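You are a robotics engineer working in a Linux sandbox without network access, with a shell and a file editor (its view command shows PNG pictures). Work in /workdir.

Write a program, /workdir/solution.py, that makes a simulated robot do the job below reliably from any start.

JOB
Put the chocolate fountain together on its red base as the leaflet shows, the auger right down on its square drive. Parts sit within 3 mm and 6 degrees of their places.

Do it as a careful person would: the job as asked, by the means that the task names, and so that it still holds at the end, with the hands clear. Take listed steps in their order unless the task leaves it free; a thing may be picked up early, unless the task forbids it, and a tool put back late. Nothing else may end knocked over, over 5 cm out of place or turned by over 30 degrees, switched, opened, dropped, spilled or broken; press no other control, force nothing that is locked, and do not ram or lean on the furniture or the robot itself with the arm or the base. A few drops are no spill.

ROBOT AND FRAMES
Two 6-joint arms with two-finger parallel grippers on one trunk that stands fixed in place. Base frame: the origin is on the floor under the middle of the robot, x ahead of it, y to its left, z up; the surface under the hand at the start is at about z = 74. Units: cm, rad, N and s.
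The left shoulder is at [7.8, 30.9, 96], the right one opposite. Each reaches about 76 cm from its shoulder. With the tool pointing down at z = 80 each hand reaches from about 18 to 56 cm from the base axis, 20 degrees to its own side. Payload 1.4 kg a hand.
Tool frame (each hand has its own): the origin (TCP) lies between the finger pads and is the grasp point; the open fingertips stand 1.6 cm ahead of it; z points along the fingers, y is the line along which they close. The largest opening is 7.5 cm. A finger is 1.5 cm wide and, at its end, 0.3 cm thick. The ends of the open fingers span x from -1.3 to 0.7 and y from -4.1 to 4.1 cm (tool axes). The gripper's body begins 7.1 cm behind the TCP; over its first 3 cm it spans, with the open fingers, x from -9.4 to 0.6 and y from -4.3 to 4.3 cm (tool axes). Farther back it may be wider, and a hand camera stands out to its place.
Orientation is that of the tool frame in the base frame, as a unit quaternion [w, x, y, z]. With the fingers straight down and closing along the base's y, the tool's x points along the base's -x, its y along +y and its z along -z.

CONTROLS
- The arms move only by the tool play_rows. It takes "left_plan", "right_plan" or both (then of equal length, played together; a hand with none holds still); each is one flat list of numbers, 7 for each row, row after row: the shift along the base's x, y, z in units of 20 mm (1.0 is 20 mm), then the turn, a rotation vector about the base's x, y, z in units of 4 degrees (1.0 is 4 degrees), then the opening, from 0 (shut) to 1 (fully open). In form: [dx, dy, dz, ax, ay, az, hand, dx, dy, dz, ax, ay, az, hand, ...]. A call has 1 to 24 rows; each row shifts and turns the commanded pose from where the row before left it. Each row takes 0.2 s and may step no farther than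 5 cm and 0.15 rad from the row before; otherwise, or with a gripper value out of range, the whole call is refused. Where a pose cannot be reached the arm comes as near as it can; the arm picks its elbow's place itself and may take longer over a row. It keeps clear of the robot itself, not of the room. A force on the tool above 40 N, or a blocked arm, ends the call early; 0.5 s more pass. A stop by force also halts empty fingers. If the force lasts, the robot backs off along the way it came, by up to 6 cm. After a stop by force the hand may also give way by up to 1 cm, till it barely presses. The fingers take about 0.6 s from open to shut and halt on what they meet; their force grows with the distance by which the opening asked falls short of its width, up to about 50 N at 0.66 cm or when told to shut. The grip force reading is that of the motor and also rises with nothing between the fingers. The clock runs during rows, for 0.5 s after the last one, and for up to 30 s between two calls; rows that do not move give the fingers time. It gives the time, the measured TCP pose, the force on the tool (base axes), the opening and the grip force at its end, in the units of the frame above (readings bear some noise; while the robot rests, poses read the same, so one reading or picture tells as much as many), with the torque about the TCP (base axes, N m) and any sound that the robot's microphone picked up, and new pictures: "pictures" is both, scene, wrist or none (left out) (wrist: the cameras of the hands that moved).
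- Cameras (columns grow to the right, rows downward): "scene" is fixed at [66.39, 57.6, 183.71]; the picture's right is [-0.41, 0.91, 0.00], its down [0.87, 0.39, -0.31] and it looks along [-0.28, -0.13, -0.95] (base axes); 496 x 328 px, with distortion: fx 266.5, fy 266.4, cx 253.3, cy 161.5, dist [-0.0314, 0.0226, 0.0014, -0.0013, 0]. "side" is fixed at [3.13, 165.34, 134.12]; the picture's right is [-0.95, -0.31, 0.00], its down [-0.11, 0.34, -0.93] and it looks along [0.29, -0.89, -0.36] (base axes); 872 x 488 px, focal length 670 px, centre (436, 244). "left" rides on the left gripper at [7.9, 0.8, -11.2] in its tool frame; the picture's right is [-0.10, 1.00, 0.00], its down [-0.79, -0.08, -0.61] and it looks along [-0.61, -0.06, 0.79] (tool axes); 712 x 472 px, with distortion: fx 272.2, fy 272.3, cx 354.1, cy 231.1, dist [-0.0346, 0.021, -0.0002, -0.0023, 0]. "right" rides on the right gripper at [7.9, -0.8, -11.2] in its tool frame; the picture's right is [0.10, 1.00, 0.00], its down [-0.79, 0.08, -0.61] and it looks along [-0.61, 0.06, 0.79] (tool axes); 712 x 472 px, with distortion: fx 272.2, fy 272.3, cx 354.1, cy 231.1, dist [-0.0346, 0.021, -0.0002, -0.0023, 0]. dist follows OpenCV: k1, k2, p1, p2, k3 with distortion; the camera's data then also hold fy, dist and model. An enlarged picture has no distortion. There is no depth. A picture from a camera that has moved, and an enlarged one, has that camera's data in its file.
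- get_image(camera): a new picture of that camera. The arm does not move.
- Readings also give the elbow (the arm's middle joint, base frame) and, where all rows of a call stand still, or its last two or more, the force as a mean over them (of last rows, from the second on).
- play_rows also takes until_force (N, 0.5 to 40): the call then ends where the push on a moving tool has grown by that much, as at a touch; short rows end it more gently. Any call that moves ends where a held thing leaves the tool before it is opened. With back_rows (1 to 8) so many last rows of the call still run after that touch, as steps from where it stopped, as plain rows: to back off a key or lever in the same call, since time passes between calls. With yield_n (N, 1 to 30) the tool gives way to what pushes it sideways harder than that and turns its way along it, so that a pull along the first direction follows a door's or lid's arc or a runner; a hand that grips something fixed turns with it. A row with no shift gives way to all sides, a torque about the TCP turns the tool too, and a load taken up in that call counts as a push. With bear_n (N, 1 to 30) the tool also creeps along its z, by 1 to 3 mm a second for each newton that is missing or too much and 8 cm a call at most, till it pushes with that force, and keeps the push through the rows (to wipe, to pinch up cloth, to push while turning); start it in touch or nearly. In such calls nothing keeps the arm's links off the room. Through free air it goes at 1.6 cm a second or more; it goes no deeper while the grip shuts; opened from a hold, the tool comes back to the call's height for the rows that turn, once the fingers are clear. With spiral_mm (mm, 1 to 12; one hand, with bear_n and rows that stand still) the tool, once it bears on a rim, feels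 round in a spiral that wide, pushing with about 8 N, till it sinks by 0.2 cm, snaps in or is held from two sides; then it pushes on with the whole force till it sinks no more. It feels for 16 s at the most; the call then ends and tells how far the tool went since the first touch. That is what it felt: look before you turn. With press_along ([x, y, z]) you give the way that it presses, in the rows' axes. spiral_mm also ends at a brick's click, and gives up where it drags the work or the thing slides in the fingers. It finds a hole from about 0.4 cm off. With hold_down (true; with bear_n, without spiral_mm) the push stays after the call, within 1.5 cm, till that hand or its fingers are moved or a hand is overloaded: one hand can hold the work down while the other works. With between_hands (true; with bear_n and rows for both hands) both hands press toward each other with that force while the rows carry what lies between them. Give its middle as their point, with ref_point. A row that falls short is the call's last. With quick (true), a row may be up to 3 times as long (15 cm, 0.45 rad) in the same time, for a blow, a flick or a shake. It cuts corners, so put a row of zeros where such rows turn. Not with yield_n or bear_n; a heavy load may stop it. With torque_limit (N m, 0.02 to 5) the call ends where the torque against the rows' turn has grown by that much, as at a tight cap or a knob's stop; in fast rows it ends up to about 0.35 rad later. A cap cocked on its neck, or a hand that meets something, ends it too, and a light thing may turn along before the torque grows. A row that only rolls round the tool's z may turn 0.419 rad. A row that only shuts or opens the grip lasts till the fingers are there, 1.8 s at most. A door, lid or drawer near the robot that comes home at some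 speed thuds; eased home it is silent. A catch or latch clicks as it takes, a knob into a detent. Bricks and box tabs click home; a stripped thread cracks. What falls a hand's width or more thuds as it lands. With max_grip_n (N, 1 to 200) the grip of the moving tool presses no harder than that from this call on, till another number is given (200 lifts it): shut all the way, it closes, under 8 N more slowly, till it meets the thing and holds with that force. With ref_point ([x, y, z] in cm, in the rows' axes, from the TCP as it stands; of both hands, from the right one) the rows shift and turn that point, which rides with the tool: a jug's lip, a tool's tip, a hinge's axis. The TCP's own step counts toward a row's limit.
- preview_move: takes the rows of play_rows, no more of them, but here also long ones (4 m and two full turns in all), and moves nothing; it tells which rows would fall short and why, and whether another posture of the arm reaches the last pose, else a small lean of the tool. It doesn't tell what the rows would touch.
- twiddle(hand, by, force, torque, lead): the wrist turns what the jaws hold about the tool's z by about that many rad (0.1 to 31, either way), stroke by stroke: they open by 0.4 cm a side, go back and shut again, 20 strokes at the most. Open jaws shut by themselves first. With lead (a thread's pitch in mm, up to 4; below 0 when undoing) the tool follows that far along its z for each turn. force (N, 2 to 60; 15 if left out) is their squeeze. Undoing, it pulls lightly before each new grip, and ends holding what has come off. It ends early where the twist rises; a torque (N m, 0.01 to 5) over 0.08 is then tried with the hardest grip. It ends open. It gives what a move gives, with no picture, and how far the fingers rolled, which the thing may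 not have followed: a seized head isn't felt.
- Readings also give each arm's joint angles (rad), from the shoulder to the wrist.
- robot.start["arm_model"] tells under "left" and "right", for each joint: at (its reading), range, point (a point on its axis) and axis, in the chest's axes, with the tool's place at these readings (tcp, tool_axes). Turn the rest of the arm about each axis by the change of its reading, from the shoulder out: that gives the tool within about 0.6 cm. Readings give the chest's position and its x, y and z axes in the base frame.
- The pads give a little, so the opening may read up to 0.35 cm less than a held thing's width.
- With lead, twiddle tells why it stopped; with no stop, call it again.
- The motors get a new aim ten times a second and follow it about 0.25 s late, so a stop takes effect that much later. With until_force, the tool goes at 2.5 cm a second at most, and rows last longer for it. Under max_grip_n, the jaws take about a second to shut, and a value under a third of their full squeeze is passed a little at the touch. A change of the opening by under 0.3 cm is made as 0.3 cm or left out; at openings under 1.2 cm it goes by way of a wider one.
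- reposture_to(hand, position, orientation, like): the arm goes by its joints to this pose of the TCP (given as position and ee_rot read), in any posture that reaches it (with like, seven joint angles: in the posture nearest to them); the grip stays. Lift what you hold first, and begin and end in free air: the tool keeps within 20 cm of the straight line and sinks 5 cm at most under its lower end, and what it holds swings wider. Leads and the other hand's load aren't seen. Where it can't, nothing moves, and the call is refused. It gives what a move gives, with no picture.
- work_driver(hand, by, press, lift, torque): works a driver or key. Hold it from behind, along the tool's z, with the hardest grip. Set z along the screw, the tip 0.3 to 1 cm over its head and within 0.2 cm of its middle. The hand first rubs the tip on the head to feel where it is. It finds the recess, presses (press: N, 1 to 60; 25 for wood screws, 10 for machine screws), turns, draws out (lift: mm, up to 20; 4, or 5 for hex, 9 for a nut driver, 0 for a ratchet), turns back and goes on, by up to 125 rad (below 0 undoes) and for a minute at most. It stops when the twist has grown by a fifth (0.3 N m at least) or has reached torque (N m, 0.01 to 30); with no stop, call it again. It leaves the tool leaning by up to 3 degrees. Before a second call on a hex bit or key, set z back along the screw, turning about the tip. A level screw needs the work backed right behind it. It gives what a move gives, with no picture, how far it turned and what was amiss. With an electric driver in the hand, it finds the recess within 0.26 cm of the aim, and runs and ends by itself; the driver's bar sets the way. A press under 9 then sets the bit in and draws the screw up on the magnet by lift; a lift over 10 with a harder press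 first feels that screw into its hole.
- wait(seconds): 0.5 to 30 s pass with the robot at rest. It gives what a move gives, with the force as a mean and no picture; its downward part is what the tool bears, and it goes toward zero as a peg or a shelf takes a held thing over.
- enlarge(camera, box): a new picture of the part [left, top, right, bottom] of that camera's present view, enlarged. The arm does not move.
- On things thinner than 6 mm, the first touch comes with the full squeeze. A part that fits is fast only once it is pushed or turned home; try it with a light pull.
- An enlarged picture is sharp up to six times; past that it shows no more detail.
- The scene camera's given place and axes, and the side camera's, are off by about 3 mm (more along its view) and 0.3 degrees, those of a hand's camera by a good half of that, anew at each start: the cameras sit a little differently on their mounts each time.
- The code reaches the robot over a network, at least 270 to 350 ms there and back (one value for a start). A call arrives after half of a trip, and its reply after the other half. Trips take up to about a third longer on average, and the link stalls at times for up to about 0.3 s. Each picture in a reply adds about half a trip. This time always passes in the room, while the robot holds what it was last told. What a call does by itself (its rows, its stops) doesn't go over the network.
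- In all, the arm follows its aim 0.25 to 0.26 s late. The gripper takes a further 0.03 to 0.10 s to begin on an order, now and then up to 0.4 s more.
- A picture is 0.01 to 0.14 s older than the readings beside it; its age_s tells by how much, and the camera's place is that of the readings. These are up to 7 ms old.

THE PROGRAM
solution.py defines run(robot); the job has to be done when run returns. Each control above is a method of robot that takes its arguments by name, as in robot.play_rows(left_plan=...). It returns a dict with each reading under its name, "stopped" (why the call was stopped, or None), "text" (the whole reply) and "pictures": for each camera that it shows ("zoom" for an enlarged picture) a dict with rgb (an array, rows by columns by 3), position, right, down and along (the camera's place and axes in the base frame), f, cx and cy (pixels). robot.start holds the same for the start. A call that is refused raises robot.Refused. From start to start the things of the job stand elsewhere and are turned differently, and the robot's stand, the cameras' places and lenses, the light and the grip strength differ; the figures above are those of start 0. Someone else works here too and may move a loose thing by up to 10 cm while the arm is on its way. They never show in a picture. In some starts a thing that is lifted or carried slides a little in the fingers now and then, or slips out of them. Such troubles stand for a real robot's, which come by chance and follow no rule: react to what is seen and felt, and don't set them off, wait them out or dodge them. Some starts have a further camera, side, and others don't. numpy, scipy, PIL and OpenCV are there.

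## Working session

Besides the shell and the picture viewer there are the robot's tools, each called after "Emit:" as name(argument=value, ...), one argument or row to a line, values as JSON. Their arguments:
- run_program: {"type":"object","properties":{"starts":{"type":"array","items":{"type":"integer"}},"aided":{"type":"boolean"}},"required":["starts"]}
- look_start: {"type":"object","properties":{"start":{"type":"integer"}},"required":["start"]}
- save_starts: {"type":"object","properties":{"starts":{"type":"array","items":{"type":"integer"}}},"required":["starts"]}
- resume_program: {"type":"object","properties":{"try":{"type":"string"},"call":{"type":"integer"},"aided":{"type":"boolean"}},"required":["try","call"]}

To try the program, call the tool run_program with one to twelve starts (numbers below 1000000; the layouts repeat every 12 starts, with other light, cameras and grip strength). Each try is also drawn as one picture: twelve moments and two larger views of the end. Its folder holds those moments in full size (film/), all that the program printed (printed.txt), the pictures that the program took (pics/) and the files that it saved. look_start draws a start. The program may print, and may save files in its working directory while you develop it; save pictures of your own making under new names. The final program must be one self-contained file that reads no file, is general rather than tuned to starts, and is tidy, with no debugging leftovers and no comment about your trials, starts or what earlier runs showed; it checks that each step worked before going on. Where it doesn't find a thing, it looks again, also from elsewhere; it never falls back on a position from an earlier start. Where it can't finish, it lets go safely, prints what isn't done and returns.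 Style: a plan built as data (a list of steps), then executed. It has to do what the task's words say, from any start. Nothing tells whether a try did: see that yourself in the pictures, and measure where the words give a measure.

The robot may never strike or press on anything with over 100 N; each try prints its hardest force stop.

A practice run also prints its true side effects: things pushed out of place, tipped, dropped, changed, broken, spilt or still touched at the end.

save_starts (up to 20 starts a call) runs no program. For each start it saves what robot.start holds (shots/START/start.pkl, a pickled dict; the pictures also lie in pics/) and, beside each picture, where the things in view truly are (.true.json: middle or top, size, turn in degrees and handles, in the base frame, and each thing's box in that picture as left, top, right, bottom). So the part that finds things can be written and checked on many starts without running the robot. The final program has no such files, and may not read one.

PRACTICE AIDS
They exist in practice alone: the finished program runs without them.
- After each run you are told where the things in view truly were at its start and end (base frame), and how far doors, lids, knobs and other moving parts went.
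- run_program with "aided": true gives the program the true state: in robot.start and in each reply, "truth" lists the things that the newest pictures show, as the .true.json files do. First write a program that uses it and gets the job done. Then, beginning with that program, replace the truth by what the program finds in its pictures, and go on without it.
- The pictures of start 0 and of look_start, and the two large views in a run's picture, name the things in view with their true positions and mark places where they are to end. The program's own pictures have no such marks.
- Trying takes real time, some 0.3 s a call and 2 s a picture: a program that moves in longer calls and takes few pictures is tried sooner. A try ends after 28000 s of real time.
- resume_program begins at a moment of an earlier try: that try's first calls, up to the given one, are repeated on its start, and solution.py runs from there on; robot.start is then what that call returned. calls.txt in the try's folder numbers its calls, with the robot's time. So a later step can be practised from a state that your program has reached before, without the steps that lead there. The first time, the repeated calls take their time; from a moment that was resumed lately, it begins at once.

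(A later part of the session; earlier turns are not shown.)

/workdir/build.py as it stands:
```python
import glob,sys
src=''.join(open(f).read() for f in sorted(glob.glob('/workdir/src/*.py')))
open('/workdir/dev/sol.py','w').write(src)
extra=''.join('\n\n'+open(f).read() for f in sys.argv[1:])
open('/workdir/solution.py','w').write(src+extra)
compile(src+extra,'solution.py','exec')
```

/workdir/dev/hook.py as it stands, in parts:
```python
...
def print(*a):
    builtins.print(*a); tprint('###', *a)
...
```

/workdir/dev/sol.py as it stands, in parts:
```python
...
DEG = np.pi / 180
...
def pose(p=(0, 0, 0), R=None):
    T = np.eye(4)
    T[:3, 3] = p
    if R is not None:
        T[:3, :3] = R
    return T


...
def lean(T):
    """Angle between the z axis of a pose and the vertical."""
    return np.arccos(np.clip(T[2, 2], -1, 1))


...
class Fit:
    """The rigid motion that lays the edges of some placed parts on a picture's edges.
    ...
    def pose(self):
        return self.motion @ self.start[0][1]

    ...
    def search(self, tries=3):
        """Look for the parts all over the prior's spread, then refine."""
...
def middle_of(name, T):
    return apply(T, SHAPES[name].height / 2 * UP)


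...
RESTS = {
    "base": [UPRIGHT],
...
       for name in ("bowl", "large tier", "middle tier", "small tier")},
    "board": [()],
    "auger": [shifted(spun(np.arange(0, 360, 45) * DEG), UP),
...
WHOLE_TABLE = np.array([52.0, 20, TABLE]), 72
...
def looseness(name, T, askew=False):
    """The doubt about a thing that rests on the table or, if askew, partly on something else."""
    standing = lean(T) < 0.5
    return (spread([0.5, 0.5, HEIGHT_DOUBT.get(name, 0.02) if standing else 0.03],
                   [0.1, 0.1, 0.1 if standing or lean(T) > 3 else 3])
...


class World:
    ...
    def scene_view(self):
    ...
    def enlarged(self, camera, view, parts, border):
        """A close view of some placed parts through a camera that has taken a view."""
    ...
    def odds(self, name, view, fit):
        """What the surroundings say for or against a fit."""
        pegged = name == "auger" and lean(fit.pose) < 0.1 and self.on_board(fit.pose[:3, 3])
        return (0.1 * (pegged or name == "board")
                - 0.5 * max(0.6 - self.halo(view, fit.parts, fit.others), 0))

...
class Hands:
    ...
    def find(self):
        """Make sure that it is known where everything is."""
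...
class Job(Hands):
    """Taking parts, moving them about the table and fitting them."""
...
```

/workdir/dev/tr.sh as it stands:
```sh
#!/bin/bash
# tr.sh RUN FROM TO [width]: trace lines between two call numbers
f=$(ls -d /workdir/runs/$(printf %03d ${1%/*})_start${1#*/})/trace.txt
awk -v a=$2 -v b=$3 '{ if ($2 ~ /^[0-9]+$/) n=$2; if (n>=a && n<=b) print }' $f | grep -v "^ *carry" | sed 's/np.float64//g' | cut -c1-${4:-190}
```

```bash
cd /workdir; head -1 runs/040_start321/trace.txt | grep -o "('large[^)]*)"; dev/tr.sh 40/321 2 100 200 | grep -v "glance\|^park" | head -36
```

```text
('large fountain tier', [33.5, 38.0, 80.8], 70)
  look 5 l w7.26 [26.2, 43.3, 96.9] corr [-0.28, 0.15, 0.13] 2.32deg bowl:0.57/435 tower:0.67/235 auger:0.00/0
  look 9 l w7.26 [30.2, 36.3, 96.3] corr [0.21, -0.44, 0.04] 1.82deg bowl:0.53/440 tower:0.64/238 crown:0.54/97
  hunt 22 large tier True 21.2s [(34, 37, 0.22), (30, 29, 0.24), (31, 24, 0.22), (36, 21, 0.16), (36, 29, 0.19), (34, 38, 0.25), (35, 38, 0.23), (33, 37, 0.25), (36, 42, 0.33), (38, 42, 0.3), (34, 38,
take 22 t=490 large tier left t30 c5.0 w5.1
  look 28 l w7.26 [30.2, 35.2, 87.4] corr [-0.24, -0.1, -0.22] 0.94deg large tier:0.66/409 bowl:0.70/242 middle tier:0.78/171 crown:0.57/118 tower:0.78/53
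### large tier: the large tier is out of reach for that grasp
take 30 t=517 large tier right t58 c5.4 w5.1
  look 38 r w7.5 [26.4, 22.9, 97.2] corr [-0.27, 0.49, 0.01] 3.88deg large tier:0.68/280 bowl:0.69/250 tower:0.66/148 crown:0.67/89
  look 42 r w7.5 [30.6, 21.2, 97.0] corr [-0.08, 0.02, 0.0] 0.21deg large tier:0.76/269 bowl:0.68/246 tower:0.79/104 crown:0.66/97
  look 47 r w7.5 [30.8, 33.6, 82.3] corr [-0.38, -0.37, -0.33] 0.49deg large tier:0.78/434 tower:0.88/55
  look 50 r w7.5 [32.3, 35.2, 81.4] corr [0.14, -0.04, -0.03] 0.08deg large tier:0.75/516 tower:0.77/84 bowl:0.00/0
  look 54 r w7.5 [32.9, 35.6, 81.1] corr [0.02, -0.06, -0.02] 0.14deg large tier:0.79/368 tower:0.80/91 bowl:0.00/0 base:0.77/31
  look 59 r w4.96 [33.0, 35.2, 84.1] corr [-0.03, -0.04, -0.03] 0.03deg large tier:0.77/357 tower:0.84/107 base:0.80/66 bowl:0.62/39
      held large tier off seat [-6.19, -7.95, -2.23] moved [0.09, 0.07, 0.11] 0.7deg err[0.03, -0.29, -0.1] tilt 66.9/67 | err[-0.06, -0.19, 0.05]
set_down 59 t=576 right [50.0, 24.0, 74.0]
  look 64 r w4.96 [48.9, 22.8, 79.3] corr [-0.01, -0.17, -0.18] 0.53deg large tier:0.80/359 bowl:0.62/159 middle tier:0.91/73 base:0.85/64 tower:0.65/62 small tier:0.80/29
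      held large tier off seat [9.03, -23.2, -9.74] moved [0.01, 0.01, 0.01] 0.2deg err[0.03, -0.2, 0.06] tilt 1.3/1 | err[-0.09, -0.14, 0.05]
lower 64 t=586 right [50.0, 24.0, 74.0]
  look 71 r w7.28 [48.5, 22.4, 83.5] corr [0.06, -0.03, 0.21] 0.34deg large tier:0.80/328 bowl:0.58/140 crown:0.80/127 small tier:0.82/119 base:0.87/68 tower:0.81/77
take 71 t=597 large tier left t54 c0.9 w5.1
  look 80 l w7.26 [47.9, 24.7, 84.0] corr [-0.11, 0.05, 0.04] 0.30deg large tier:0.75/334 middle tier:0.72/258 crown:0.66/153 small tier:0.86/45
  look 83 l w7.26 [49.0, 24.3, 80.2] corr [0.01, 0.12, -0.08] 0.21deg large tier:0.74/497 middle tier:0.73/275 crown:0.71/167 small tier:0.86/27
  look 87 l w7.26 [49.2, 24.1, 77.8] corr [-0.01, -0.03, 0.0] 0.07deg large tier:0.65/508 middle tier:0.70/275 crown:0.68/169 small tier:0.74/24
  look 91 l w4.94 [48.5, 24.3, 79.7] corr [-0.0, -0.0, 0.07] 0.04deg large tier:0.64/485 middle tier:0.69/223 crown:0.72/165 small tier:0.84/32
      held large tier off seat [8.83, -22.47, -9.34] moved [0.03, 0.07, 0.03] 0.3deg err[-0.07, -0.12, 0.07] tilt 1.4/2 | err[-0.11, -0.16, 0.05]
seat 91 t=642 left large tier
  look 95 l w4.9 [30.9, 41.1, 106.3] corr [-0.05, 0.04, -0.04] 0.07deg large tier:0.69/478 bowl:0.66/138 crown:0.53/70 tower:0.78/64
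      held large tier off seat [-8.77, -4.92, 16.57] moved [0.13, 0.08, -0.66] 1.0deg err[-0.09, -0.38, 0.18] tilt 0.4/0 | err[-0.08, -0.16, 0.06]
thread 97 t=659 left large tier  25.2 0.4
  look 99 l w4.9 [39.8, 46.0, 104.5] corr [0.02, 0.07, -0.04] 0.03deg large tier:0.68/478 tower:0.76/41
      held large tier off seat [-0.01, -0.12, 14.81] moved [-0.0, 0.0, 0.0] 0.0deg err[-0.09, -0.25, 0.21] tilt 1.3/1 | err[-0.08, -0.17, 0.06]
```

```bash
cd /workdir && cat > dev/ghosts.py <<'E'


def run(robot):
    job = Job(robot); w = job.world; job.find(); view = w.scene_view()
    for name in ("bowl", "large tier", "middle tier", "small tier", "tower"):
        real = w.poses[name]; out = []
        keep = RESTS[name]; RESTS[name] = keep[-1:]
        for leads in w.leads(name, view, *WHOLE_TABLE):
            for lead in leads:
                if np.linalg.norm(middle_of(name, lead.pose)[:2] - middle_of(name, real)[:2]) < 6 or len(out) > 2: continue
                close = w.enlarged("scene", view, lead.parts, 2.5)
                fits = [Fit(close, lead.parts, looseness(name, lead.pose, k), lead.others).search() for k in (0, 1)]
                b = [f.merit + w.odds(name, view, f) - 0.1 * k for k, f in enumerate(fits)]
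                out.append(f"{max(b):.2f}" + (f"@{lead.pose[:2, 3].round()}t{lean(lead.pose) / DEG:.0f}" if max(b) > .44 else ''))
        RESTS[name] = keep
        print(name[:5], *out, end=' | ')
E
python3 build.py dev/ghosts.py
```

```text
(no output)
```

Emit:
run_program(
  starts=[300,301,303,306,308,321],
  aided=true,
)

```text
start 300: the program ran to its end; ended at 93 s after 34 calls; force stops 0; side effects: none; picture: runs/041_start300/film.png
truly, at the start (base frame, cm): fountain base middle [38.1, 51.8, 79.1], turned -83.0 degrees; fountain bowl middle [35.5, 72.9, 76.1], turned -176.0 degrees; fountain auger middle [27.3, 23.1, 83.2], turned -87.0 degrees; fountain tower middle [22.8, 52.8, 81.7], turned -172.0 degrees; large fountain tier middle [40.7, 34.6, 75.6], turned -90.0 degrees; middle fountain tier middle [48.8, 14.4, 75.6], turned -132.0 degrees; small fountain tier middle [58.2, 49.8, 75.6], turned -110.0 degrees; fountain crown middle [52.2, 83.7, 75.3], turned -61.0 degrees; peg board middle [27.0, 28.1, 75.1], turned -87.0 degrees
truly, at the end (base frame, cm): fountain base middle [38.1, 51.8, 79.1], turned -83.0 degrees; fountain bowl middle [35.5, 72.9, 76.1], turned -176.0 degrees; fountain auger middle [27.3, 23.1, 83.2], turned -87.0 degrees; fountain tower middle [22.8, 52.8, 81.7], turned -172.0 degrees; large fountain tier middle [40.7, 34.6, 75.6], turned -90.0 degrees; middle fountain tier middle [48.8, 14.4, 75.6], turned -132.0 degrees; small fountain tier middle [58.2, 49.8, 75.6], turned -110.0 degrees; fountain crown middle [52.2, 83.7, 75.3], turned -61.0 degrees; press barrel middle [28.5, -66.0, 79.0], turned -90.0 degrees
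bowl 0.68@[15. 27.]t89 0.67@[15. 34.]t88 0.70@[59. 77.]t65 | large 0.66@[16. 27.]t88 0.65@[16. 30.]t89 | middl 0.72@[16. 28.]t88 0.55@[16. 24.]t88 0.65@[16. 19.]t87 | small 0.73@[16. 27.]t87 0.54@[16. 29.]t89 0.58@[16. 23.]t88 | tower 0.43 0.41 0.35 |

start 301: the program ran to its end; ended at 103 s after 40 calls; force stops 0; side effects: none; picture: runs/041_start301/film.png
truly, at the start (base frame, cm): fountain base middle [39.4, 45.4, 79.1], turned -92.0 degrees; fountain bowl middle [30.4, 72.4, 76.1], turned -60.0 degrees; fountain auger middle [29.4, 15.2, 83.2], turned -85.0 degrees; fountain tower middle [26.4, 44.2, 81.7], turned -3.0 degrees; large fountain tier middle [47.8, 27.0, 75.6], turned -76.0 degrees; middle fountain tier middle [43.0, 4.1, 75.6], turned 27.0 degrees; small fountain tier middle [52.1, 60.4, 75.6], turned -82.0 degrees; fountain crown middle [54.1, 41.2, 75.3], turned 168.0 degrees; peg board middle [28.9, 20.1, 75.1], turned -85.0 degrees
truly, at the end (base frame, cm): fountain base middle [39.4, 45.4, 79.1], turned -92.0 degrees; fountain bowl middle [30.4, 72.4, 76.1], turned -60.0 degrees; fountain auger middle [29.4, 15.2, 83.2], turned -85.0 degrees; fountain tower middle [26.4, 44.2, 81.7], turned -3.0 degrees; large fountain tier middle [47.8, 27.0, 75.6], turned -76.0 degrees; middle fountain tier middle [43.0, 4.1, 75.6], turned 27.0 degrees; small fountain tier middle [52.1, 60.4, 75.6], turned -82.0 degrees; fountain crown middle [54.1, 41.2, 75.3], turned 168.0 degrees; press barrel middle [28.5, -71.0, 79.0], turned -90.0 degrees; barrel seal middle [28.5, -49.0, 74.2], turned -90.0 degrees
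bowl 0.82@[15. 25.]t85 0.69@[15. 35.]t84 0.71@[15. 41.]t83 | large 0.72@[16. 18.]t84 0.75@[16. 14.]t85 0.52@[19. 39.]t85 | middl 0.74@[16. 16.]t85 0.71@[16. 24.]t85 0.62@[16. 27.]t85 | small 0.70@[16. 20.]t84 0.74@[16. 16.]t84 0.56@[19. 26.]t82 | tower 0.39 0.37 0.45@[17. -7.]t56 |

start 303: the program ran to its end; ended at 94 s after 33 calls; force stops 0; side effects: none; picture: runs/041_start303/film.png
truly, at the start (base frame, cm): fountain base middle [51.5, 6.5, 79.1], turned -137.0 degrees; fountain bowl middle [66.6, 25.4, 76.1], turned -53.0 degrees; fountain auger middle [25.8, -5.8, 83.2], turned -138.0 degrees; fountain tower middle [43.3, 17.0, 81.7], turned -29.0 degrees; large fountain tier middle [41.3, -15.1, 75.6], turned -130.0 degrees; middle fountain tier middle [34.6, -35.8, 75.6], turned -20.0 degrees; small fountain tier middle [66.3, -7.0, 75.6], turned 131.0 degrees; fountain crown middle [72.9, 3.8, 75.3], turned 77.0 degrees; peg board middle [29.5, -2.5, 75.1], turned -138.0 degrees
truly, at the end (base frame, cm): fountain base middle [51.5, 6.5, 79.1], turned -137.0 degrees; fountain bowl middle [66.6, 25.4, 76.1], turned -53.0 degrees; fountain auger middle [25.8, -5.8, 83.2], turned -138.0 degrees; fountain tower middle [43.3, 17.0, 81.7], turned -29.0 degrees; large fountain tier middle [41.3, -15.1, 75.6], turned -130.0 degrees; middle fountain tier middle [34.6, -35.8, 75.6], turned -20.0 degrees; small fountain tier middle [66.3, -7.0, 75.6], turned 131.0 degrees; fountain crown middle [72.9, 3.8, 75.3], turned 77.0 degrees; star die middle [-18.0, -66.8, 77.1], turned -135.0 degrees; leaflet middle [-1.5, -93.2, 87.3], turned -135.0 degrees
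bowl 0.30 0.69@[ 76. -12.]t83 0.41 | large 0.29 | middl 0.51@[23.  4.]t75 0.50@[27.  9.]t75 0.44 | small 0.53@[22.  3.]t75 0.54@[39. 19.]t75 0.44@[28.  9.]t75 | tower 0.21 0.35 0.25 |

start 306: the program ran to its end; ended at 109 s after 42 calls; force stops 0; side effects: none; picture: runs/041_start306/film.png
truly, at the start (base frame, cm): fountain base middle [51.9, 10.7, 79.1], turned 39.0 degrees; fountain bowl middle [67.6, 28.7, 76.1], turned -38.0 degrees; fountain auger middle [27.9, -6.1, 83.2], turned -137.0 degrees; fountain tower middle [35.1, 4.7, 82.7], turned 51.0 degrees; large fountain tier middle [46.0, -13.8, 75.6], turned 53.0 degrees; middle fountain tier middle [32.3, -24.1, 75.6], turned -140.0 degrees; small fountain tier middle [66.8, -5.7, 75.6], turned -74.0 degrees; fountain crown middle [77.7, 12.2, 75.3], turned 136.0 degrees; peg board middle [31.6, -2.6, 75.1], turned -137.0 degrees
truly, at the end (base frame, cm): fountain base middle [51.9, 10.7, 79.1], turned 39.0 degrees; fountain bowl middle [67.6, 28.7, 76.1], turned -38.0 degrees; fountain auger middle [27.9, -6.1, 83.2], turned -137.0 degrees; fountain tower middle [35.1, 4.7, 82.7], turned 51.0 degrees; large fountain tier middle [46.0, -13.8, 75.6], turned 53.0 degrees; middle fountain tier middle [32.3, -24.1, 75.6], turned -140.0 degrees; small fountain tier middle [66.8, -5.7, 75.6], turned -74.0 degrees; fountain crown middle [77.7, 12.2, 75.3], turned 136.0 degrees; leaflet middle [-1.5, -93.2, 87.3], turned -135.0 degrees; parts block middle [-21.6, -70.4, 75.5], turned -135.0 degrees
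bowl 0.44@[24. 11.]t81 0.39 0.55@[27. 14.]t81 | large 0.50@[73. -7.]t64 | middl 0.42 0.71@[73. -8.]t63 0.34 | small 0.39 0.30 0.39 | tower 0.29 0.33 0.25 |

start 308: the program ran to its end; ended at 153 s after 52 calls; force stops 0; side effects: none; picture: runs/041_start308/film.png
truly, at the start (base frame, cm): fountain base middle [46.9, 8.8, 79.1], turned -134.0 degrees; fountain bowl middle [65.7, 29.3, 76.1], turned 164.0 degrees; fountain auger middle [27.2, -6.2, 83.2], turned -164.0 degrees; fountain tower middle [33.1, -24.3, 76.2], turned 177.0 degrees; large fountain tier middle [54.5, -17.1, 75.6], turned 119.0 degrees; middle fountain tier middle [24.2, -22.1, 75.6], turned 136.0 degrees; small fountain tier middle [68.8, 2.8, 75.6], turned -6.0 degrees; fountain crown middle [79.8, 19.3, 75.3], turned -39.0 degrees; peg board middle [32.0, -4.9, 75.1], turned -164.0 degrees
truly, at the end (base frame, cm): fountain base middle [46.9, 8.8, 79.1], turned -134.0 degrees; fountain bowl middle [65.7, 29.3, 76.1], turned 164.0 degrees; fountain auger middle [27.2, -6.2, 83.2], turned -164.0 degrees; fountain tower middle [33.1, -24.3, 76.2], turned 177.0 degrees; large fountain tier middle [54.5, -17.1, 75.6], turned 119.0 degrees; middle fountain tier middle [24.2, -22.1, 75.6], turned 136.0 degrees; small fountain tier middle [68.8, 2.8, 75.6], turned -6.0 degrees; fountain crown middle [79.8, 19.3, 75.3], turned -39.0 degrees; star die middle [-18.0, -66.8, 77.1], turned -135.0 degrees; leaflet middle [-1.5, -93.2, 87.3], turned -135.0 degrees; parts block middle [-21.6, -70.4, 75.5], turned -135.0 degrees
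bowl 0.50@[80.  8.]t64 0.50@[85. 14.]t64 0.52@[77.  5.]t64 | large 0.46@[17.  1.]t87 0.40 0.37 | middl 0.58@[17.  1.]t87 | small 0.56@[17.  1.]t87 0.50@[22.  5.]t86 0.33 | tower 0.29 0.24 0.28 |

start 321: the program ran to its end; ended at 114 s after 49 calls; force stops 0; side effects: none; picture: runs/041_start321/film.png
truly, at the start (base frame, cm): fountain base middle [40.2, 46.8, 79.1], turned -85.0 degrees; fountain bowl middle [38.3, 78.7, 76.1], turned -77.0 degrees; fountain auger middle [33.2, 16.6, 83.2], turned -91.0 degrees; fountain tower middle [31.0, 23.3, 82.7], turned -71.0 degrees; large fountain tier middle [52.9, 27.9, 75.6], turned -117.0 degrees; middle fountain tier middle [53.1, 9.6, 75.6], turned -76.0 degrees; small fountain tier middle [58.9, 50.2, 75.6], turned -63.0 degrees; fountain crown middle [58.2, 78.1, 75.3], turned 77.0 degrees; peg board middle [33.3, 21.6, 75.1], turned -91.0 degrees
truly, at the end (base frame, cm): fountain base middle [40.2, 46.8, 79.1], turned -85.0 degrees; fountain bowl middle [38.3, 78.7, 76.1], turned -77.0 degrees; fountain auger middle [33.2, 16.6, 83.2], turned -91.0 degrees; fountain tower middle [31.0, 23.3, 82.7], turned -71.0 degrees; large fountain tier middle [52.9, 27.9, 75.6], turned -117.0 degrees; middle fountain tier middle [53.1, 9.6, 75.6], turned -76.0 degrees; small fountain tier middle [58.9, 50.2, 75.6], turned -63.0 degrees; fountain crown middle [58.2, 78.1, 75.3], turned 77.0 degrees
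bowl 0.51@[19. 13.]t79 0.52@[20. 15.]t86 0.71@[16. 12.]t83 | large 0.46@[23. 22.]t80 0.48@[23. 27.]t80 0.57@[23. 76.]t80 | middl 0.45@[23. 81.]t80 0.38 0.50@[23. 12.]t80 | small 0.53@[23. 76.]t80 0.40 0.39 | tower 0.26 0.31 0.34 |
```

```bash
cd /workdir && grep "hunt 22" runs/040_start321/trace.txt | cut -c150-330; sed -n 1,17p src/g_world.py; grep -n "def may_rest" -A17 src/g_world.py
```

```text
 37, 0.25), (36, 42, 0.33), (38, 42, 0.3), (34, 38, 0.82)] err[-0.11, -0.96, -0.32] tilt 69.9/70


# -------------------------------------------------------- what is where

# The ways in which each thing may rest, in groups that are tried one after the other, and by
# how much its height and its turn may differ when it stands.
RESTS = {
    "base": [UPRIGHT],
    **{name: [UPRIGHT, propped(name, (12, 24), 30), propped(name, (45, 64, 82), 15)]
       for name in ("bowl", "large tier", "middle tier", "small tier")},
    "board": [()],
    "auger": [shifted(spun(np.arange(0, 360, 45) * DEG), UP),
              np.vstack([lying("auger", 6) @ turn for turn in spun(TURNS[::12])])],
    "tower": [shifted(UPRIGHT, 0.5 * UP), lying("tower", 6), propped("tower", (27, 40, 53), 15)],
    "crown": [UPRIGHT, [pose(2.7 * UP, rot([0, np.pi, 0]))], lying("crown", 15)],
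}
HEIGHT_DOUBT = {"tower": 0.5, "auger": 0.05}
217:    def may_rest(self, name, T):
218-        """Whether a thing could be at a pose, for all the things known."""
219-        middle = middle_of(name, T)
220-        gaps = {other: np.hypot(*(middle_of(other, P) - middle)[:2])
221-                / (SHAPES[name].radius + SHAPES[other].radius) for other, P in self.poses.items()
222-                if other not in (*self.group(name), *self.missing)}
223-        if min(np.linalg.norm(middle - arm.chain.hub) for arm in self.arms) > 86:
224-            return False
225-        if is_propped(name, T) and name != "tower":
226-            return 0.4 < min(gaps.values(), default=1) < 1
227-        if is_propped(name, T):
228-            axis = apply(T, np.linspace(0.4, 1, 8)[:, None] * SHAPES[name].height * UP)
229-            props = [STAND, *((BULK[other], self.poses[other]) for other in gaps)]
230-            if all(shape.distance(apply(inv(P), axis)).min() > 4.5 for shape, P in props):
231-                return False
232-        return all(gap > 0.75 or "board" in (name, other) for other, gap in gaps.items())
233-
234-    def bare(self, view, points):
```

```bash
cd /workdir && ls && ls src dev && diff -r src dev/src_039
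```

```text
build.py
dev
mont.py
pics
runs
shots
solution.py
src
start0
dev:
an1.py
an10.py
an11.py
an12.py
an13.py
an14.py
an15.py
an16.py
an17.py
an18.py
an19.py
an2.py
an20.py
an21.py
an22.py
an23.py
an24.py
an25.py
an26.py
an27.py
an28.py
an29.py
an3.py
an30.py
an31.py
an4.py
an40.py
an41.py
an42.py
an43.py
an44.py
an45.py
an46.py
an47.py
an48.py
an49.py
an5.py
an50.py
an51.py
an52.py
an53.py
an54.py
an55.py
an56.py
an57.py
an58.py
an59.py
an6.py
an60.py
an61.py
an62.py
an63.py
an64.py
an65.py
an7.py
an70.py
an71.py
an72.py
an73.py
an74.py
an75.py
an76.py
an8.py
an80.py
an81.py
an82.py
an83.py
an84.py
an85.py
an9.py
boardtest.py
drops.py
drops2.py
ed.py
exp1.py
exp2.py
exp3.py
exp4.py
exp5.py
far.py
geo0.py
ghosts.py
holdtest.py
hook.py
kin0.py
logio.py
mc.py
meas.py
midway.py
mont.py
plantest.py
props.py
replay.py
resume.py
rim.py
routetest.py
seedtest.py
show.py
sol.py
solution_033.py
solution_039.py
src_016
src_018b
src_019b
src_023
src_027
src_029
src_033
src_038
src_039
tr.sh
util.py

src:
a_geometry.py
b_shapes.py
c_vision.py
d_chain.py
d_plan.py
e_arm.py
f_planner.py
g_world.py
h_skills.py
z_run.py
diff -r src/d_plan.py dev/src_039/d_plan.py
54,59c54,58
< def propped(name, tilts, by):
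<     """Poses with one side on the table and the part leaning on something."""
<     shape = SHAPES[name]
<     return np.array([turn @ pose(max(shape.r * np.sin(tilt) - shape.z * np.cos(tilt)) * UP,
<                                  rot([0, tilt, 0]))
<                      for tilt in np.radians(tilts) for turn in spun(np.arange(0, 360, by) * DEG)])
---
> def propped(name, tilts=(12, 24)):
>     """Poses with one side of the foot on the table and the part leaning on something."""
>     edge = np.array([SHAPES[name].r[1], 0, 0])
>     return np.array([turn @ about(edge, rot([0, tilt * DEG, 0]))
>                      for tilt in tilts for turn in spun(TURNS[::3])])
62,63c61,62
< def is_propped(name, T):
<     return 5 * DEG < lean(T) < (62 if name in SIDE else 100) * DEG
---
> def is_propped(T):
>     return 5 * DEG < lean(T) < 62 * DEG
diff -r src/f_planner.py dev/src_039/f_planner.py
30c30
<     return max(5.5 if is_propped(step.part, T) else 2.6,
---
>     return max(5.5 if is_propped(T) else 2.6,
diff -r src/g_world.py dev/src_039/g_world.py
9c9
<     **{name: [UPRIGHT, propped(name, (12, 24), 30), propped(name, (45, 64, 82), 15)]
---
>     **{name: [UPRIGHT, propped(name)]
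14c14
<     "tower": [shifted(UPRIGHT, 0.5 * UP), lying("tower", 6), propped("tower", (27, 40, 53), 15)],
---
>     "tower": [shifted(UPRIGHT, 0.5 * UP), lying("tower", 6), propped("tower", (27, 40, 53))],
35c35
<             + twirl(name, T) + askew * spread(0.7, 6) + is_propped(name, T) * spread(0.3, 4))
---
>             + twirl(name, T) + askew * spread(0.7, 6) + is_propped(T) * spread(0.3, 4))
225c225
<         if is_propped(name, T) and name != "tower":
---
>         if is_propped(T) and name != "tower":
227c227
<         if is_propped(name, T):
---
>         if is_propped(T):
```

```bash
cd /workdir && cat src/g_world.py && sed -n 1,110p src/d_plan.py && cat dev/ghosts.py
```

```text
# -------------------------------------------------------- what is where

# The ways in which each thing may rest, in groups that are tried one after the other, and by
# how much its height and its turn may differ when it stands.
RESTS = {
    "base": [UPRIGHT],
    **{name: [UPRIGHT, propped(name, (12, 24), 30), propped(name, (45, 64, 82), 15)]
       for name in ("bowl", "large tier", "middle tier", "small tier")},
    "board": [()],
    "auger": [shifted(spun(np.arange(0, 360, 45) * DEG), UP),
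              np.vstack([lying("auger", 6) @ turn for turn in spun(TURNS[::12])])],
    "tower": [shifted(UPRIGHT, 0.5 * UP), lying("tower", 6), propped("tower", (27, 40, 53), 15)],
    "crown": [UPRIGHT, [pose(2.7 * UP, rot([0, np.pi, 0]))], lying("crown", 15)],
}
HEIGHT_DOUBT = {"tower": 0.5, "auger": 0.05}
YAW_DOUBT = {"board": 3, "auger": 15, "drive": 5}
GOOD, SURE = 0.5, 0.72
WHOLE_TABLE = np.array([52.0, 20, TABLE]), 72
OVERHANG = STAND[0], shifted(STAND[1], [1.5, 0, 0])


def twirl(name, T, share=1.0):
    """The doubt about a thing's turn round its own axis."""
    twist = np.r_[0, 0, 0, T[:3, 2]] * YAW_DOUBT.get(name, 0) * DEG * share
    return np.outer(twist, twist)


def looseness(name, T, askew=False):
    """The doubt about a thing that rests on the table or, if askew, partly on something else."""
    standing = lean(T) < 0.5
    return (spread([0.5, 0.5, HEIGHT_DOUBT.get(name, 0.02) if standing else 0.03],
                   [0.1, 0.1, 0.1 if standing or lean(T) > 3 else 3])
            + twirl(name, T) + askew * spread(0.7, 6) + is_propped(name, T) * spread(0.3, 4))


class World:
    """The things' poses and the arms' errors, kept together in one Kalman filter."""

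    def __init__(self, robot):
        self.robot, self.chance = robot, np.random.default_rng(0)
        self.arms = [Arm(robot, side) for side in ("left", "right")]
        self.poses, self.fountain, self.missing, self.ground = {}, ["base"], list(RESTS), None
        self.slots, size = {}, 0
        for key in [*self.arms, *SHAPES]:
            count = Arm.ERRORS if key in self.arms else 6
            self.slots[key], size = np.arange(size, size + count), size + count
        self.doubt = np.zeros((size, size))
        for arm in self.arms:
            self.forget(arm, arm.first_doubt())

    def forget(self, key, doubt, follows=None):
        """Give something a fresh doubt, added to that of the thing it stands on, if any."""
        slot = self.slots[key]
        source = slot if follows is None else self.slots[follows]
        carry = np.diag([1, 1, 1, 0, 0, 0]) if follows else np.zeros((len(slot), len(slot)))
        self.doubt[slot] = carry @ self.doubt[source]
        self.doubt[:, slot] = self.doubt[:, source] @ carry
        self.doubt[np.ix_(slot, slot)] += doubt

    def put(self, name, T, doubt=None):
        """Note that a thing rests somewhere, loose."""
        self.poses[name] = T
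        self.forget(name, looseness(name, T) if doubt is None else doubt)

    def fix(self, name, T):
        """Note that a part is fitted on the base."""
        self.poses[name] = T
        self.fountain += [name] * (name not in self.fountain)
        self.forget(name, spread([0.07, 0.07, 0.05], [0.3, 0.3, YAW_DOUBT.get(name, 0.1)]), "base")

    def remove(self, name):
        self.poses.pop(name, None)
        self.fountain = [fitted for fitted in self.fountain if fitted != name]

    def lose(self, name, last):
        """Note that a thing has to be sought, and reckon with it under its last place."""
        self.missing += [name] * (name not in self.missing)
        if name not in self.poses:
            self.put(name, pose([*middle_of(name, last)[:2], TABLE]))

    def others(self, *names):
        return [(SHAPES[name], T) for name, T in self.poses.items() if name not in names]

    @property
    def loose(self):
        """The things that stand by themselves, as far as their places are known."""
        return [name for name in self.poses if name not in self.fountain[1:] + self.missing]

    def group(self, name):
        """A thing with what is fitted on it."""
        return self.fountain if name == "base" else [name]

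    # The hand cameras.

    def hand_view(self, arm):
        view = View(self.robot.get_image(camera=arm.side)["pictures"][arm.side])
        view.pose = arm.tool @ arm.mount
        view.riders = [(solid, inv(arm.mount)) for solid in gripper_solids(arm.width)]
        view.cover(*OVERHANG)
        return view

    def drift(self, arm):
        """Allow for the hand's error changing as it moves, and for things being nudged."""
        keep, slot = np.exp(-arm.travel / 0.5), self.slots[arm][Arm.DRIFT]
        arm.errors[Arm.DRIFT] *= keep
        arm.travel = 0.0
        self.doubt[slot] *= keep
        self.doubt[:, slot] *= keep
        self.doubt[np.ix_(slot, slot)] += (1 - keep ** 2) * DRIFT
        for name, axis in product(self.poses, (0, 1)):
            slot = [self.slots[each][axis] for each in self.group(name)]
            self.doubt[np.ix_(slot, slot)] += 0.015 ** 2

    def predict(self, arm, view, name):
        """A fit that starts where a thing should show, and that twist's slopes by the state."""
        T = self.poses[name]
        slopes = np.zeros((6, len(self.doubt)))
        slopes[:, self.slots[name]], slopes[:, self.slots[arm]] = np.eye(6), -arm.slopes(T[:3, 3])
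        sight = T[:3, 3] + SHAPES[name].height / 2 * T[:3, 2] - view.eye
        unmodelled = spread(0.02 + 0.001 * np.linalg.norm(sight), 0.3)
        unmodelled[:3, :3] += np.outer(sight, sight) * 0.005 ** 2
        return Fit(view, [(SHAPES[name], T)], slopes @ self.doubt @ slopes.T + unmodelled,
                   self.others(name)), slopes

    def absorb(self, arm, fit, slopes):
        """Correct the whole state by one thing's fit."""
        gain = self.doubt @ slopes.T @ fit.stiffness
        change = gain @ fit.twist
        self.doubt = self.doubt - gain @ (fit.prior - fit.doubt) @ gain.T
        self.doubt = (self.doubt + self.doubt.T) / 2
        for each in self.arms:
            each.errors += change[self.slots[each]]
        for name, T in self.poses.items():
            self.poses[name] = twisted(change[self.slots[name]], T[:3, 3]) @ T
        fit.view.pose = arm.tool @ arm.mount

    def observe(self, arm, view, name):
        """Fit a thing where it should show, or close by if it was nudged, and learn from that."""
        fit, slopes = self.predict(arm, view, name)
        fit = fit.search()
        if fit.merit < SURE - 0.1 and fit.count > 100 and name not in self.fountain:
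            doubt = looseness(name, self.poses[name], askew=lean(self.poses[name]) > 0.5)
            wide = Fit(view, fit.start, fit.prior + doubt, fit.others).search()
            if wide.merit > max(GOOD, fit.merit + 0.1):
                self.doubt[np.ix_(*[self.slots[name]] * 2)] += doubt
                fit = wide
        if fit.merit > 0.9 * GOOD:
            self.absorb(arm, fit, slopes)
        return fit

    def check_hold(self, arm, view):
        """Find the held part in the hand, seeking ever farther if it seems to have slid."""
        tool, shape, T = arm.tool, SHAPES[arm.load], arm.held
        axes = lever(tool[:3, 3], T[:3, 3]) @ np.kron(np.eye(2), tool[:3, :3])
        rocking = 8 if arm.grip.width < 1 else 2
        firm, slid = (axes @ spread(*doubt) @ axes.T + twirl(arm.load, T, 0.15) for doubt in (
            ([0.12, 0.1, 0.12], [1, 1.5, 1]), ([0.4, 0.2, 0.4], [rocking, 5, 2])))
        best = Fit(view, [(shape, T)], firm, self.others()).search()

        def better(start, prior):
            fit = Fit(view, [(shape, start)], prior, self.others()).search()
            gains = fit.support > best.support + 0.04 and fit.count > 0.7 * best.count
            return fit if gains else best

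        for sunk in (0, 0, 1, 2, 3, 0, 0.5, 1.5, 2.5, 0, 1, 2):
            if best.support < 0.65:
                nearby = twisted(self.chance.multivariate_normal(np.zeros(6), slid / 2), T[:3, 3])
                best = better(nearby @ shifted(T, -sunk * UP), slid)
                best = better(best.pose, firm)
        if best.support > 0.8 * GOOD:
            arm.hold = inv(tool) @ best.pose
        view.cover(shape, arm.held)
        return best

    def look(self, arm):
        """Take a picture with a hand's camera and learn from it; gives it and each thing's fit."""
        arm.rest()
        self.drift(arm)
        view = self.hand_view(arm)
        fits = {arm.load: self.check_hold(arm, view)} if arm.load else {}
        sizes = {name: len(outline(view, [(SHAPES[name], T)], self.others(name))[0])
                 for name, T in self.poses.items()
                 if name not in self.missing and np.linalg.norm(T[:3, 3] - view.eye) < 55}
        for name in sorted(sizes, key=sizes.get, reverse=True):
            if sizes[name] >= 25:
                fits[name] = self.observe(arm, view, name)
        return view, fits

    # Searching.

    def scene_view(self):
        view = View(self.robot.get_image(camera="scene")["pictures"]["scene"])
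        view.cover(*OVERHANG)
        for arm in self.arms:
            (centres,), radii = arm.balls(arm.tool[None], arm.width)
            upper = np.linspace(centres[-1], arm.chain.hub, 6)
            view.cover(Balls(np.vstack([centres, upper]), np.r_[radii, [4.3] * 6] + 0.5), pose())
            if arm.load:
                view.cover(BULK[arm.load], arm.held)
        return view

    def enlarged(self, camera, view, parts, border):
        """A close view of some placed parts through a camera that has taken a view."""
        pixels = view.project([apply(T, z * UP) + (shape.radius + border) * np.array([x, y, 0])
                               for shape, T in parts for z in (0, shape.height)
                               for x, y in product((-1, 1), repeat=2)])
        share = np.clip((np.ptp(pixels, axis=0) / view.size).max(), 1 / 6, 1)
        corner = np.clip((pixels.min(0) + pixels.max(0) - share * view.size) / 2, 0,
                         (1 - share) * view.size)
        box = [int(v) for v in (*corner, *(corner + share * view.size))]
        close = View(self.robot.enlarge(camera=camera, box=box)["pictures"]["zoom"])
        close.pose, close.riders = view.pose, view.riders
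        return close

    def may_rest(self, name, T):
        """Whether a thing could be at a pose, for all the things known."""
        middle = middle_of(name, T)
        gaps = {other: np.hypot(*(middle_of(other, P) - middle)[:2])
                / (SHAPES[name].radius + SHAPES[other].radius) for other, P in self.poses.items()
                if other not in (*self.group(name), *self.missing)}
        if min(np.linalg.norm(middle - arm.chain.hub) for arm in self.arms) > 86:
            return False
        if is_propped(name, T) and name != "tower":
            return 0.4 < min(gaps.values(), default=1) < 1
        if is_propped(name, T):
            axis = apply(T, np.linspace(0.4, 1, 8)[:, None] * SHAPES[name].height * UP)
            props = [STAND, *((BULK[other], self.poses[other]) for other in gaps)]
            if all(shape.distance(apply(inv(P), axis)).min() > 4.5 for shape, P in props):
                return False
        return all(gap > 0.75 or "board" in (name, other) for other, gap in gaps.items())

    def bare(self, view, points):
        """Which points show the table or the board."""
        bare, wood = view.tints(points)
        if "base" in self.poses:
            bare |= wood & (np.linalg.norm(points - self.poses["base"][:3, 3], axis=-1) < 50)
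        return bare | self.on_board(points)

    def on_board(self, points):
        return "board" in self.poses and (
            abs(apply(inv(self.poses["board"]), points)[..., :2]) < [10.5, 4]).all(-1)

    def borne(self, name, T):
        """A pose on the table, raised if the board is under it."""
        return shifted(T, UP) if name not in HEIGHT_DOUBT and self.on_board(T[:3, 3]) else T

    def halo(self, view, parts, others):
        """The share of bare table round a thing; a drawing on the leaflet has little."""
        shape, T = parts[0]
        axis = apply(T, np.linspace(0, shape.height, 3)[:, None] * UP) * [1, 1, 0] + TABLE * UP
        ring = np.vstack(axis[:, None] + circle(shape.radius + 1.5))
        ring = ring[view.plain(ring, parts + others)]
        return self.bare(view, ring).mean() if len(ring) > 8 else 1

    def unexplained(self, view, names):
        """A mask of the pixels that the things known, but for some, do not account for."""
        known = {n: T for n, T in self.poses.items() if n not in (*names, *self.missing)}
        board = known.pop("board", None)
        clear = view.uncovered([(SHAPES[name], T) for name, T in known.items()])
        if board is not None:
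            rim = view.project(apply(board, SHAPES["board"].lines[4:8])[:, 0])
            cv2.polylines(clear, [np.clip(rim, -9999, 9999).round().astype(np.int32)], True, 0, 5)
        return clear

    def leads(self, name, view, centre, reach):
        """For each way of resting, rough fits at the likeliest places of a thing near a point."""
        names = self.group(name)
        own = [(SHAPES[n], inv(self.poses[name]) @ self.poses[n] if n != name else np.eye(4))
               for n in names]
        others, clear = self.others(*names, *self.missing), self.unexplained(view, names)
        spots = table_spots(view, centre, reach)
        spots = spots[(spots[:, 0] > 15) & (not self.ground or self.ground.distance(spots) < 25)]
        rings = spots[:, None] + circle(SHAPES[name].radius + 2)
        spots = spots[(self.bare(view, rings) | (clear[view.pixel(rings)] == 0)).mean(1) > 0.3]
        maps = np.where(clear, view.loose_maps, 0.3)

        def placed(T):
            return [(shape, T @ P) for shape, P in own]

        def distinct(ranked, count):
            kept = []
            for score, T in sorted(ranked, key=lambda entry: -entry[0]):
                if len(kept) < count and self.may_rest(name, T) and all(
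                        np.linalg.norm(middle_of(name, T) - middle_of(name, P)) > 2.5
                        or T[:3, 2] @ P[:3, 2] < 0.9 for _, P in kept):
                    kept.append((score, T))
            return kept

        for rests in RESTS[name] if len(spots) else ():
            seeds = scan_for_board(view, spots) if name == "board" else []
            for rest in (shifted(rest, TABLE * UP) for rest in rests):
                seeds += [(score, self.borne(name, shifted(rest, shift)))
                          for score, shift in scan(view, maps, placed(rest), spots)]
            seeds = [(score + 0.25 * min(self.halo(view, placed(T), others), 0.8), T)
                     for score, T in distinct(seeds, 80)]
            fits = [(score, Fit(view, placed(T), looseness(name, T), others).refine())
                    for score, T in distinct(seeds, 24)]
            ranked = [(score + fit.merit + 0.25 * self.halo(view, fit.parts, others)
                       + 0.15 * clear[view.pixel(outline(view, fit.parts)[0])].mean(), fit.pose)
                      for score, fit in fits if fit.count]
            yield [Fit(view, placed(T), looseness(name, T), others) for _, T in distinct(ranked, 5)]

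    def odds(self, name, view, fit):
        """What the surroundings say for or against a fit."""
        pegged = name == "auger" and lean(fit.pose) < 0.1 and self.on_board(fit.pose[:3, 3])
        return (0.1 * (pegged or name == "board")
                - 0.5 * max(0.6 - self.halo(view, fit.parts, fit.others), 0))

    def hunt(self, name, camera, view, centre, reach, askew=False):
        """Seek a thing on the table near a point, checking the likeliest places close up."""
        best, credit = None, GOOD
        for leads in self.leads(name, view, centre, reach):
            for lead in leads:
                close = self.enlarged(camera, view, lead.parts, 2.5) if camera else view
                for loose in (0, 1) if askew else (0,):
                    prior = looseness(name, lead.pose, loose)
                    fit = Fit(close, lead.parts, prior, lead.others).search()
                    belief = fit.merit + self.odds(name, view, fit) - 0.1 * loose
                    if belief > credit:
                        best, credit = fit, belief
                if best and best.view is close and credit > SURE - 0.1:
                    break
            if credit > SURE:
                break
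        return best

    def adopt(self, name, fit):
        """Take on the pose of a thing that was found, and of what is fitted on it."""
        self.put(name, fit.pose, fit.prior)
        for fitted, (_, T) in list(zip(self.group(name), fit.parts))[1:]:
            self.fix(fitted, T)
        self.missing = [other for other in self.missing if other != name]

    def hints(self, name):
        """Where a thing is most likely to be, if anything tells."""
        marks = (name, "board") if name == "auger" else (name,)
        return [self.poses[mark][:3, 3] for mark in marks if mark in self.poses][:1]

    def survey(self, camera, view, askew=False):
        """Seek the missing things in a camera's view, first where each is most likely."""
        for name in self.missing:
            for place in [(hint, 14) for hint in self.hints(name)] + [WHOLE_TABLE]:
                fit = self.hunt(name, camera, view, *place, askew)
                if fit:
                    self.adopt(name, fit)
                    break

    def read_turn(self, arm, view, name, T, turns, doubt):
        """The best fit of a thing, turned by any of some angles, in a hand's close view."""
        close = self.enlarged(arm.side, view, [(SHAPES[name], T)], 1.5)
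        return max((Fit(close, [(SHAPES[name], T @ turn)], doubt + twirl(name, T),
                        self.others(name, "base")).search() for turn in spun(turns)),
                   key=lambda fit: fit.merit)


# ---------------------------------------------------------------- the plan

# A grip: a point of the part, the point between the fingers that goes there, the part's width
# at that point, the hand's tilts from the part's axis (the most favoured first) and its rolls.
Grip = namedtuple("Grip", "point touch width tilts rolls", defaults=[(0,)])
CORNER, PAD, TIP, PINCH = (0.7, 0, 1.6), (-0.2, 0, 0.5), (0, 0, 1.1), (0, 0, 1.45)

# A step: the part, what it goes on, the height of its foot over the base's when it is home and
# at the narrow places on the way down (with the leeway there), the grips for fitting it, spare
# grips that will do for moving it about the table and, for a square fit, the turns to try.
Step = namedtuple("Step", "part onto seat gates grips spares twists", defaults=[[], ()])

PLAN = [
    Step("bowl", "base", 7.0, [(10.0, 0.13)],
         [Grip(0.65 * UP, CORNER, 3.3, (38, 44, 30, 50, 20, 56))],
         [Grip((-8.8, 0, 3.0), PINCH, 0.65, (10, 16, 22, 28, 34), (90, -90))]),
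    Step("auger", "bowl", 8.8, [(10.0, 0.12)],
         [Grip(14.9 * UP, PAD, 1.04, (32, 25, 40, 15, 48, 56, 5)),
          Grip(14.6 * UP, TIP, 1.04, (58, 66, 75))],
         [Grip(14.4 * UP, TIP, 1.04, (90, -90, 115, -115, -65)),
          *(Grip(z * UP, TIP, 2.2, (90, -90, 60, -60, 120, -120)) for z in (11, 7.5, 4))],
         twists=(0, 0, 0, 7, -7, 0, 15, -15, 23, -23, 31, -31, 39, -39)),
    Step("tower", "bowl", 7.4, [(25.2, 0.35), (8.8, 0.13)],
         [Grip(10.6 * UP, PAD, 3.8, (45, 51, 38, 57, 65, 75))],
         [Grip(7.2 * UP, PAD, 4.3, (90, -90, 120, -120, -60, -45, -32))]),
    Step("large tier", "tower", 11.3, [(25.2, 0.4), (14.5, 0.1)],
         [Grip(2.25 * UP, CORNER, 5.1, (54, 58, 45, 30, 15))]),
    Step("middle tier", "tower", 14.45, [(25.2, 0.4), (17.55, 0.1)],
         [Grip(2.25 * UP, CORNER, 4.6, (45, 52, 38, 58, 25, 10))]),
    Step("small tier", "tower", 17.5, [(25.2, 0.4), (21.1, 0.1)],
         [Grip(2.25 * UP, CORNER, 4.1, (45, 52, 38, 56, 60, 25, 10))]),
    Step("crown", "tower", 21.7, [(25.2, 0.4), (22.8, 0.1)],
         [Grip(2.7 * UP, PAD, 5.4, (42, 48, 34, 54, 22, 10, 65))],
         [Grip((-2.1, 0, 1.95), PINCH, 0.65, (38, 44, 50, 55, 60, 65, 70), (90, -90)),
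          Grip(0.6 * UP, TIP, 4.1, (-124, 130, -130, 90, -90))]),
]
STEPS = {step.part: step for step in PLAN}

# The part that, on the way to its place, draws in those that stand out of reach.
RAKE = "auger"

# How parts lie on their sides: the height of the middle of the foot, and the tilt.
SIDE = {"auger": (1.2, 90), "tower": (2.83, 94.4), "crown": (2.0, 76.5)}
UPRIGHT = spun(0)


def lying(name, by):
    height, tilt = SIDE[name]
    return spun(np.arange(0, 360, by) * DEG) @ pose(height * UP, rot([0, tilt * DEG, 0]))


def propped(name, tilts, by):
    """Poses with one side on the table and the part leaning on something."""
    shape = SHAPES[name]
    return np.array([turn @ pose(max(shape.r * np.sin(tilt) - shape.z * np.cos(tilt)) * UP,
                                 rot([0, tilt, 0]))
                     for tilt in np.radians(tilts) for turn in spun(np.arange(0, 360, by) * DEG)])


def is_propped(name, T):
    return 5 * DEG < lean(T) < (62 if name in SIDE else 100) * DEG


def middle_of(name, T):
    return apply(T, SHAPES[name].height / 2 * UP)


def run(robot):
    job = Job(robot); w = job.world; job.find(); view = w.scene_view()
    for name in ("bowl", "large tier", "middle tier", "small tier", "tower"):
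        real = w.poses[name]; out = []
        keep = RESTS[name]; RESTS[name] = keep[-1:]
        for leads in w.leads(name, view, *WHOLE_TABLE):
            for lead in leads:
                if np.linalg.norm(middle_of(name, lead.pose)[:2] - middle_of(name, real)[:2]) < 6 or len(out) > 2: continue
                close = w.enlarged("scene", view, lead.parts, 2.5)
                fits = [Fit(close, lead.parts, looseness(name, lead.pose, k), lead.others).search() for k in (0, 1)]
                b = [f.merit + w.odds(name, view, f) - 0.1 * k for k, f in enumerate(fits)]
                out.append(f"{max(b):.2f}" + (f"@{lead.pose[:2, 3].round()}t{lean(lead.pose) / DEG:.0f}" if max(b) > .44 else ''))
        RESTS[name] = keep
        print(name[:5], *out, end=' | ')
```

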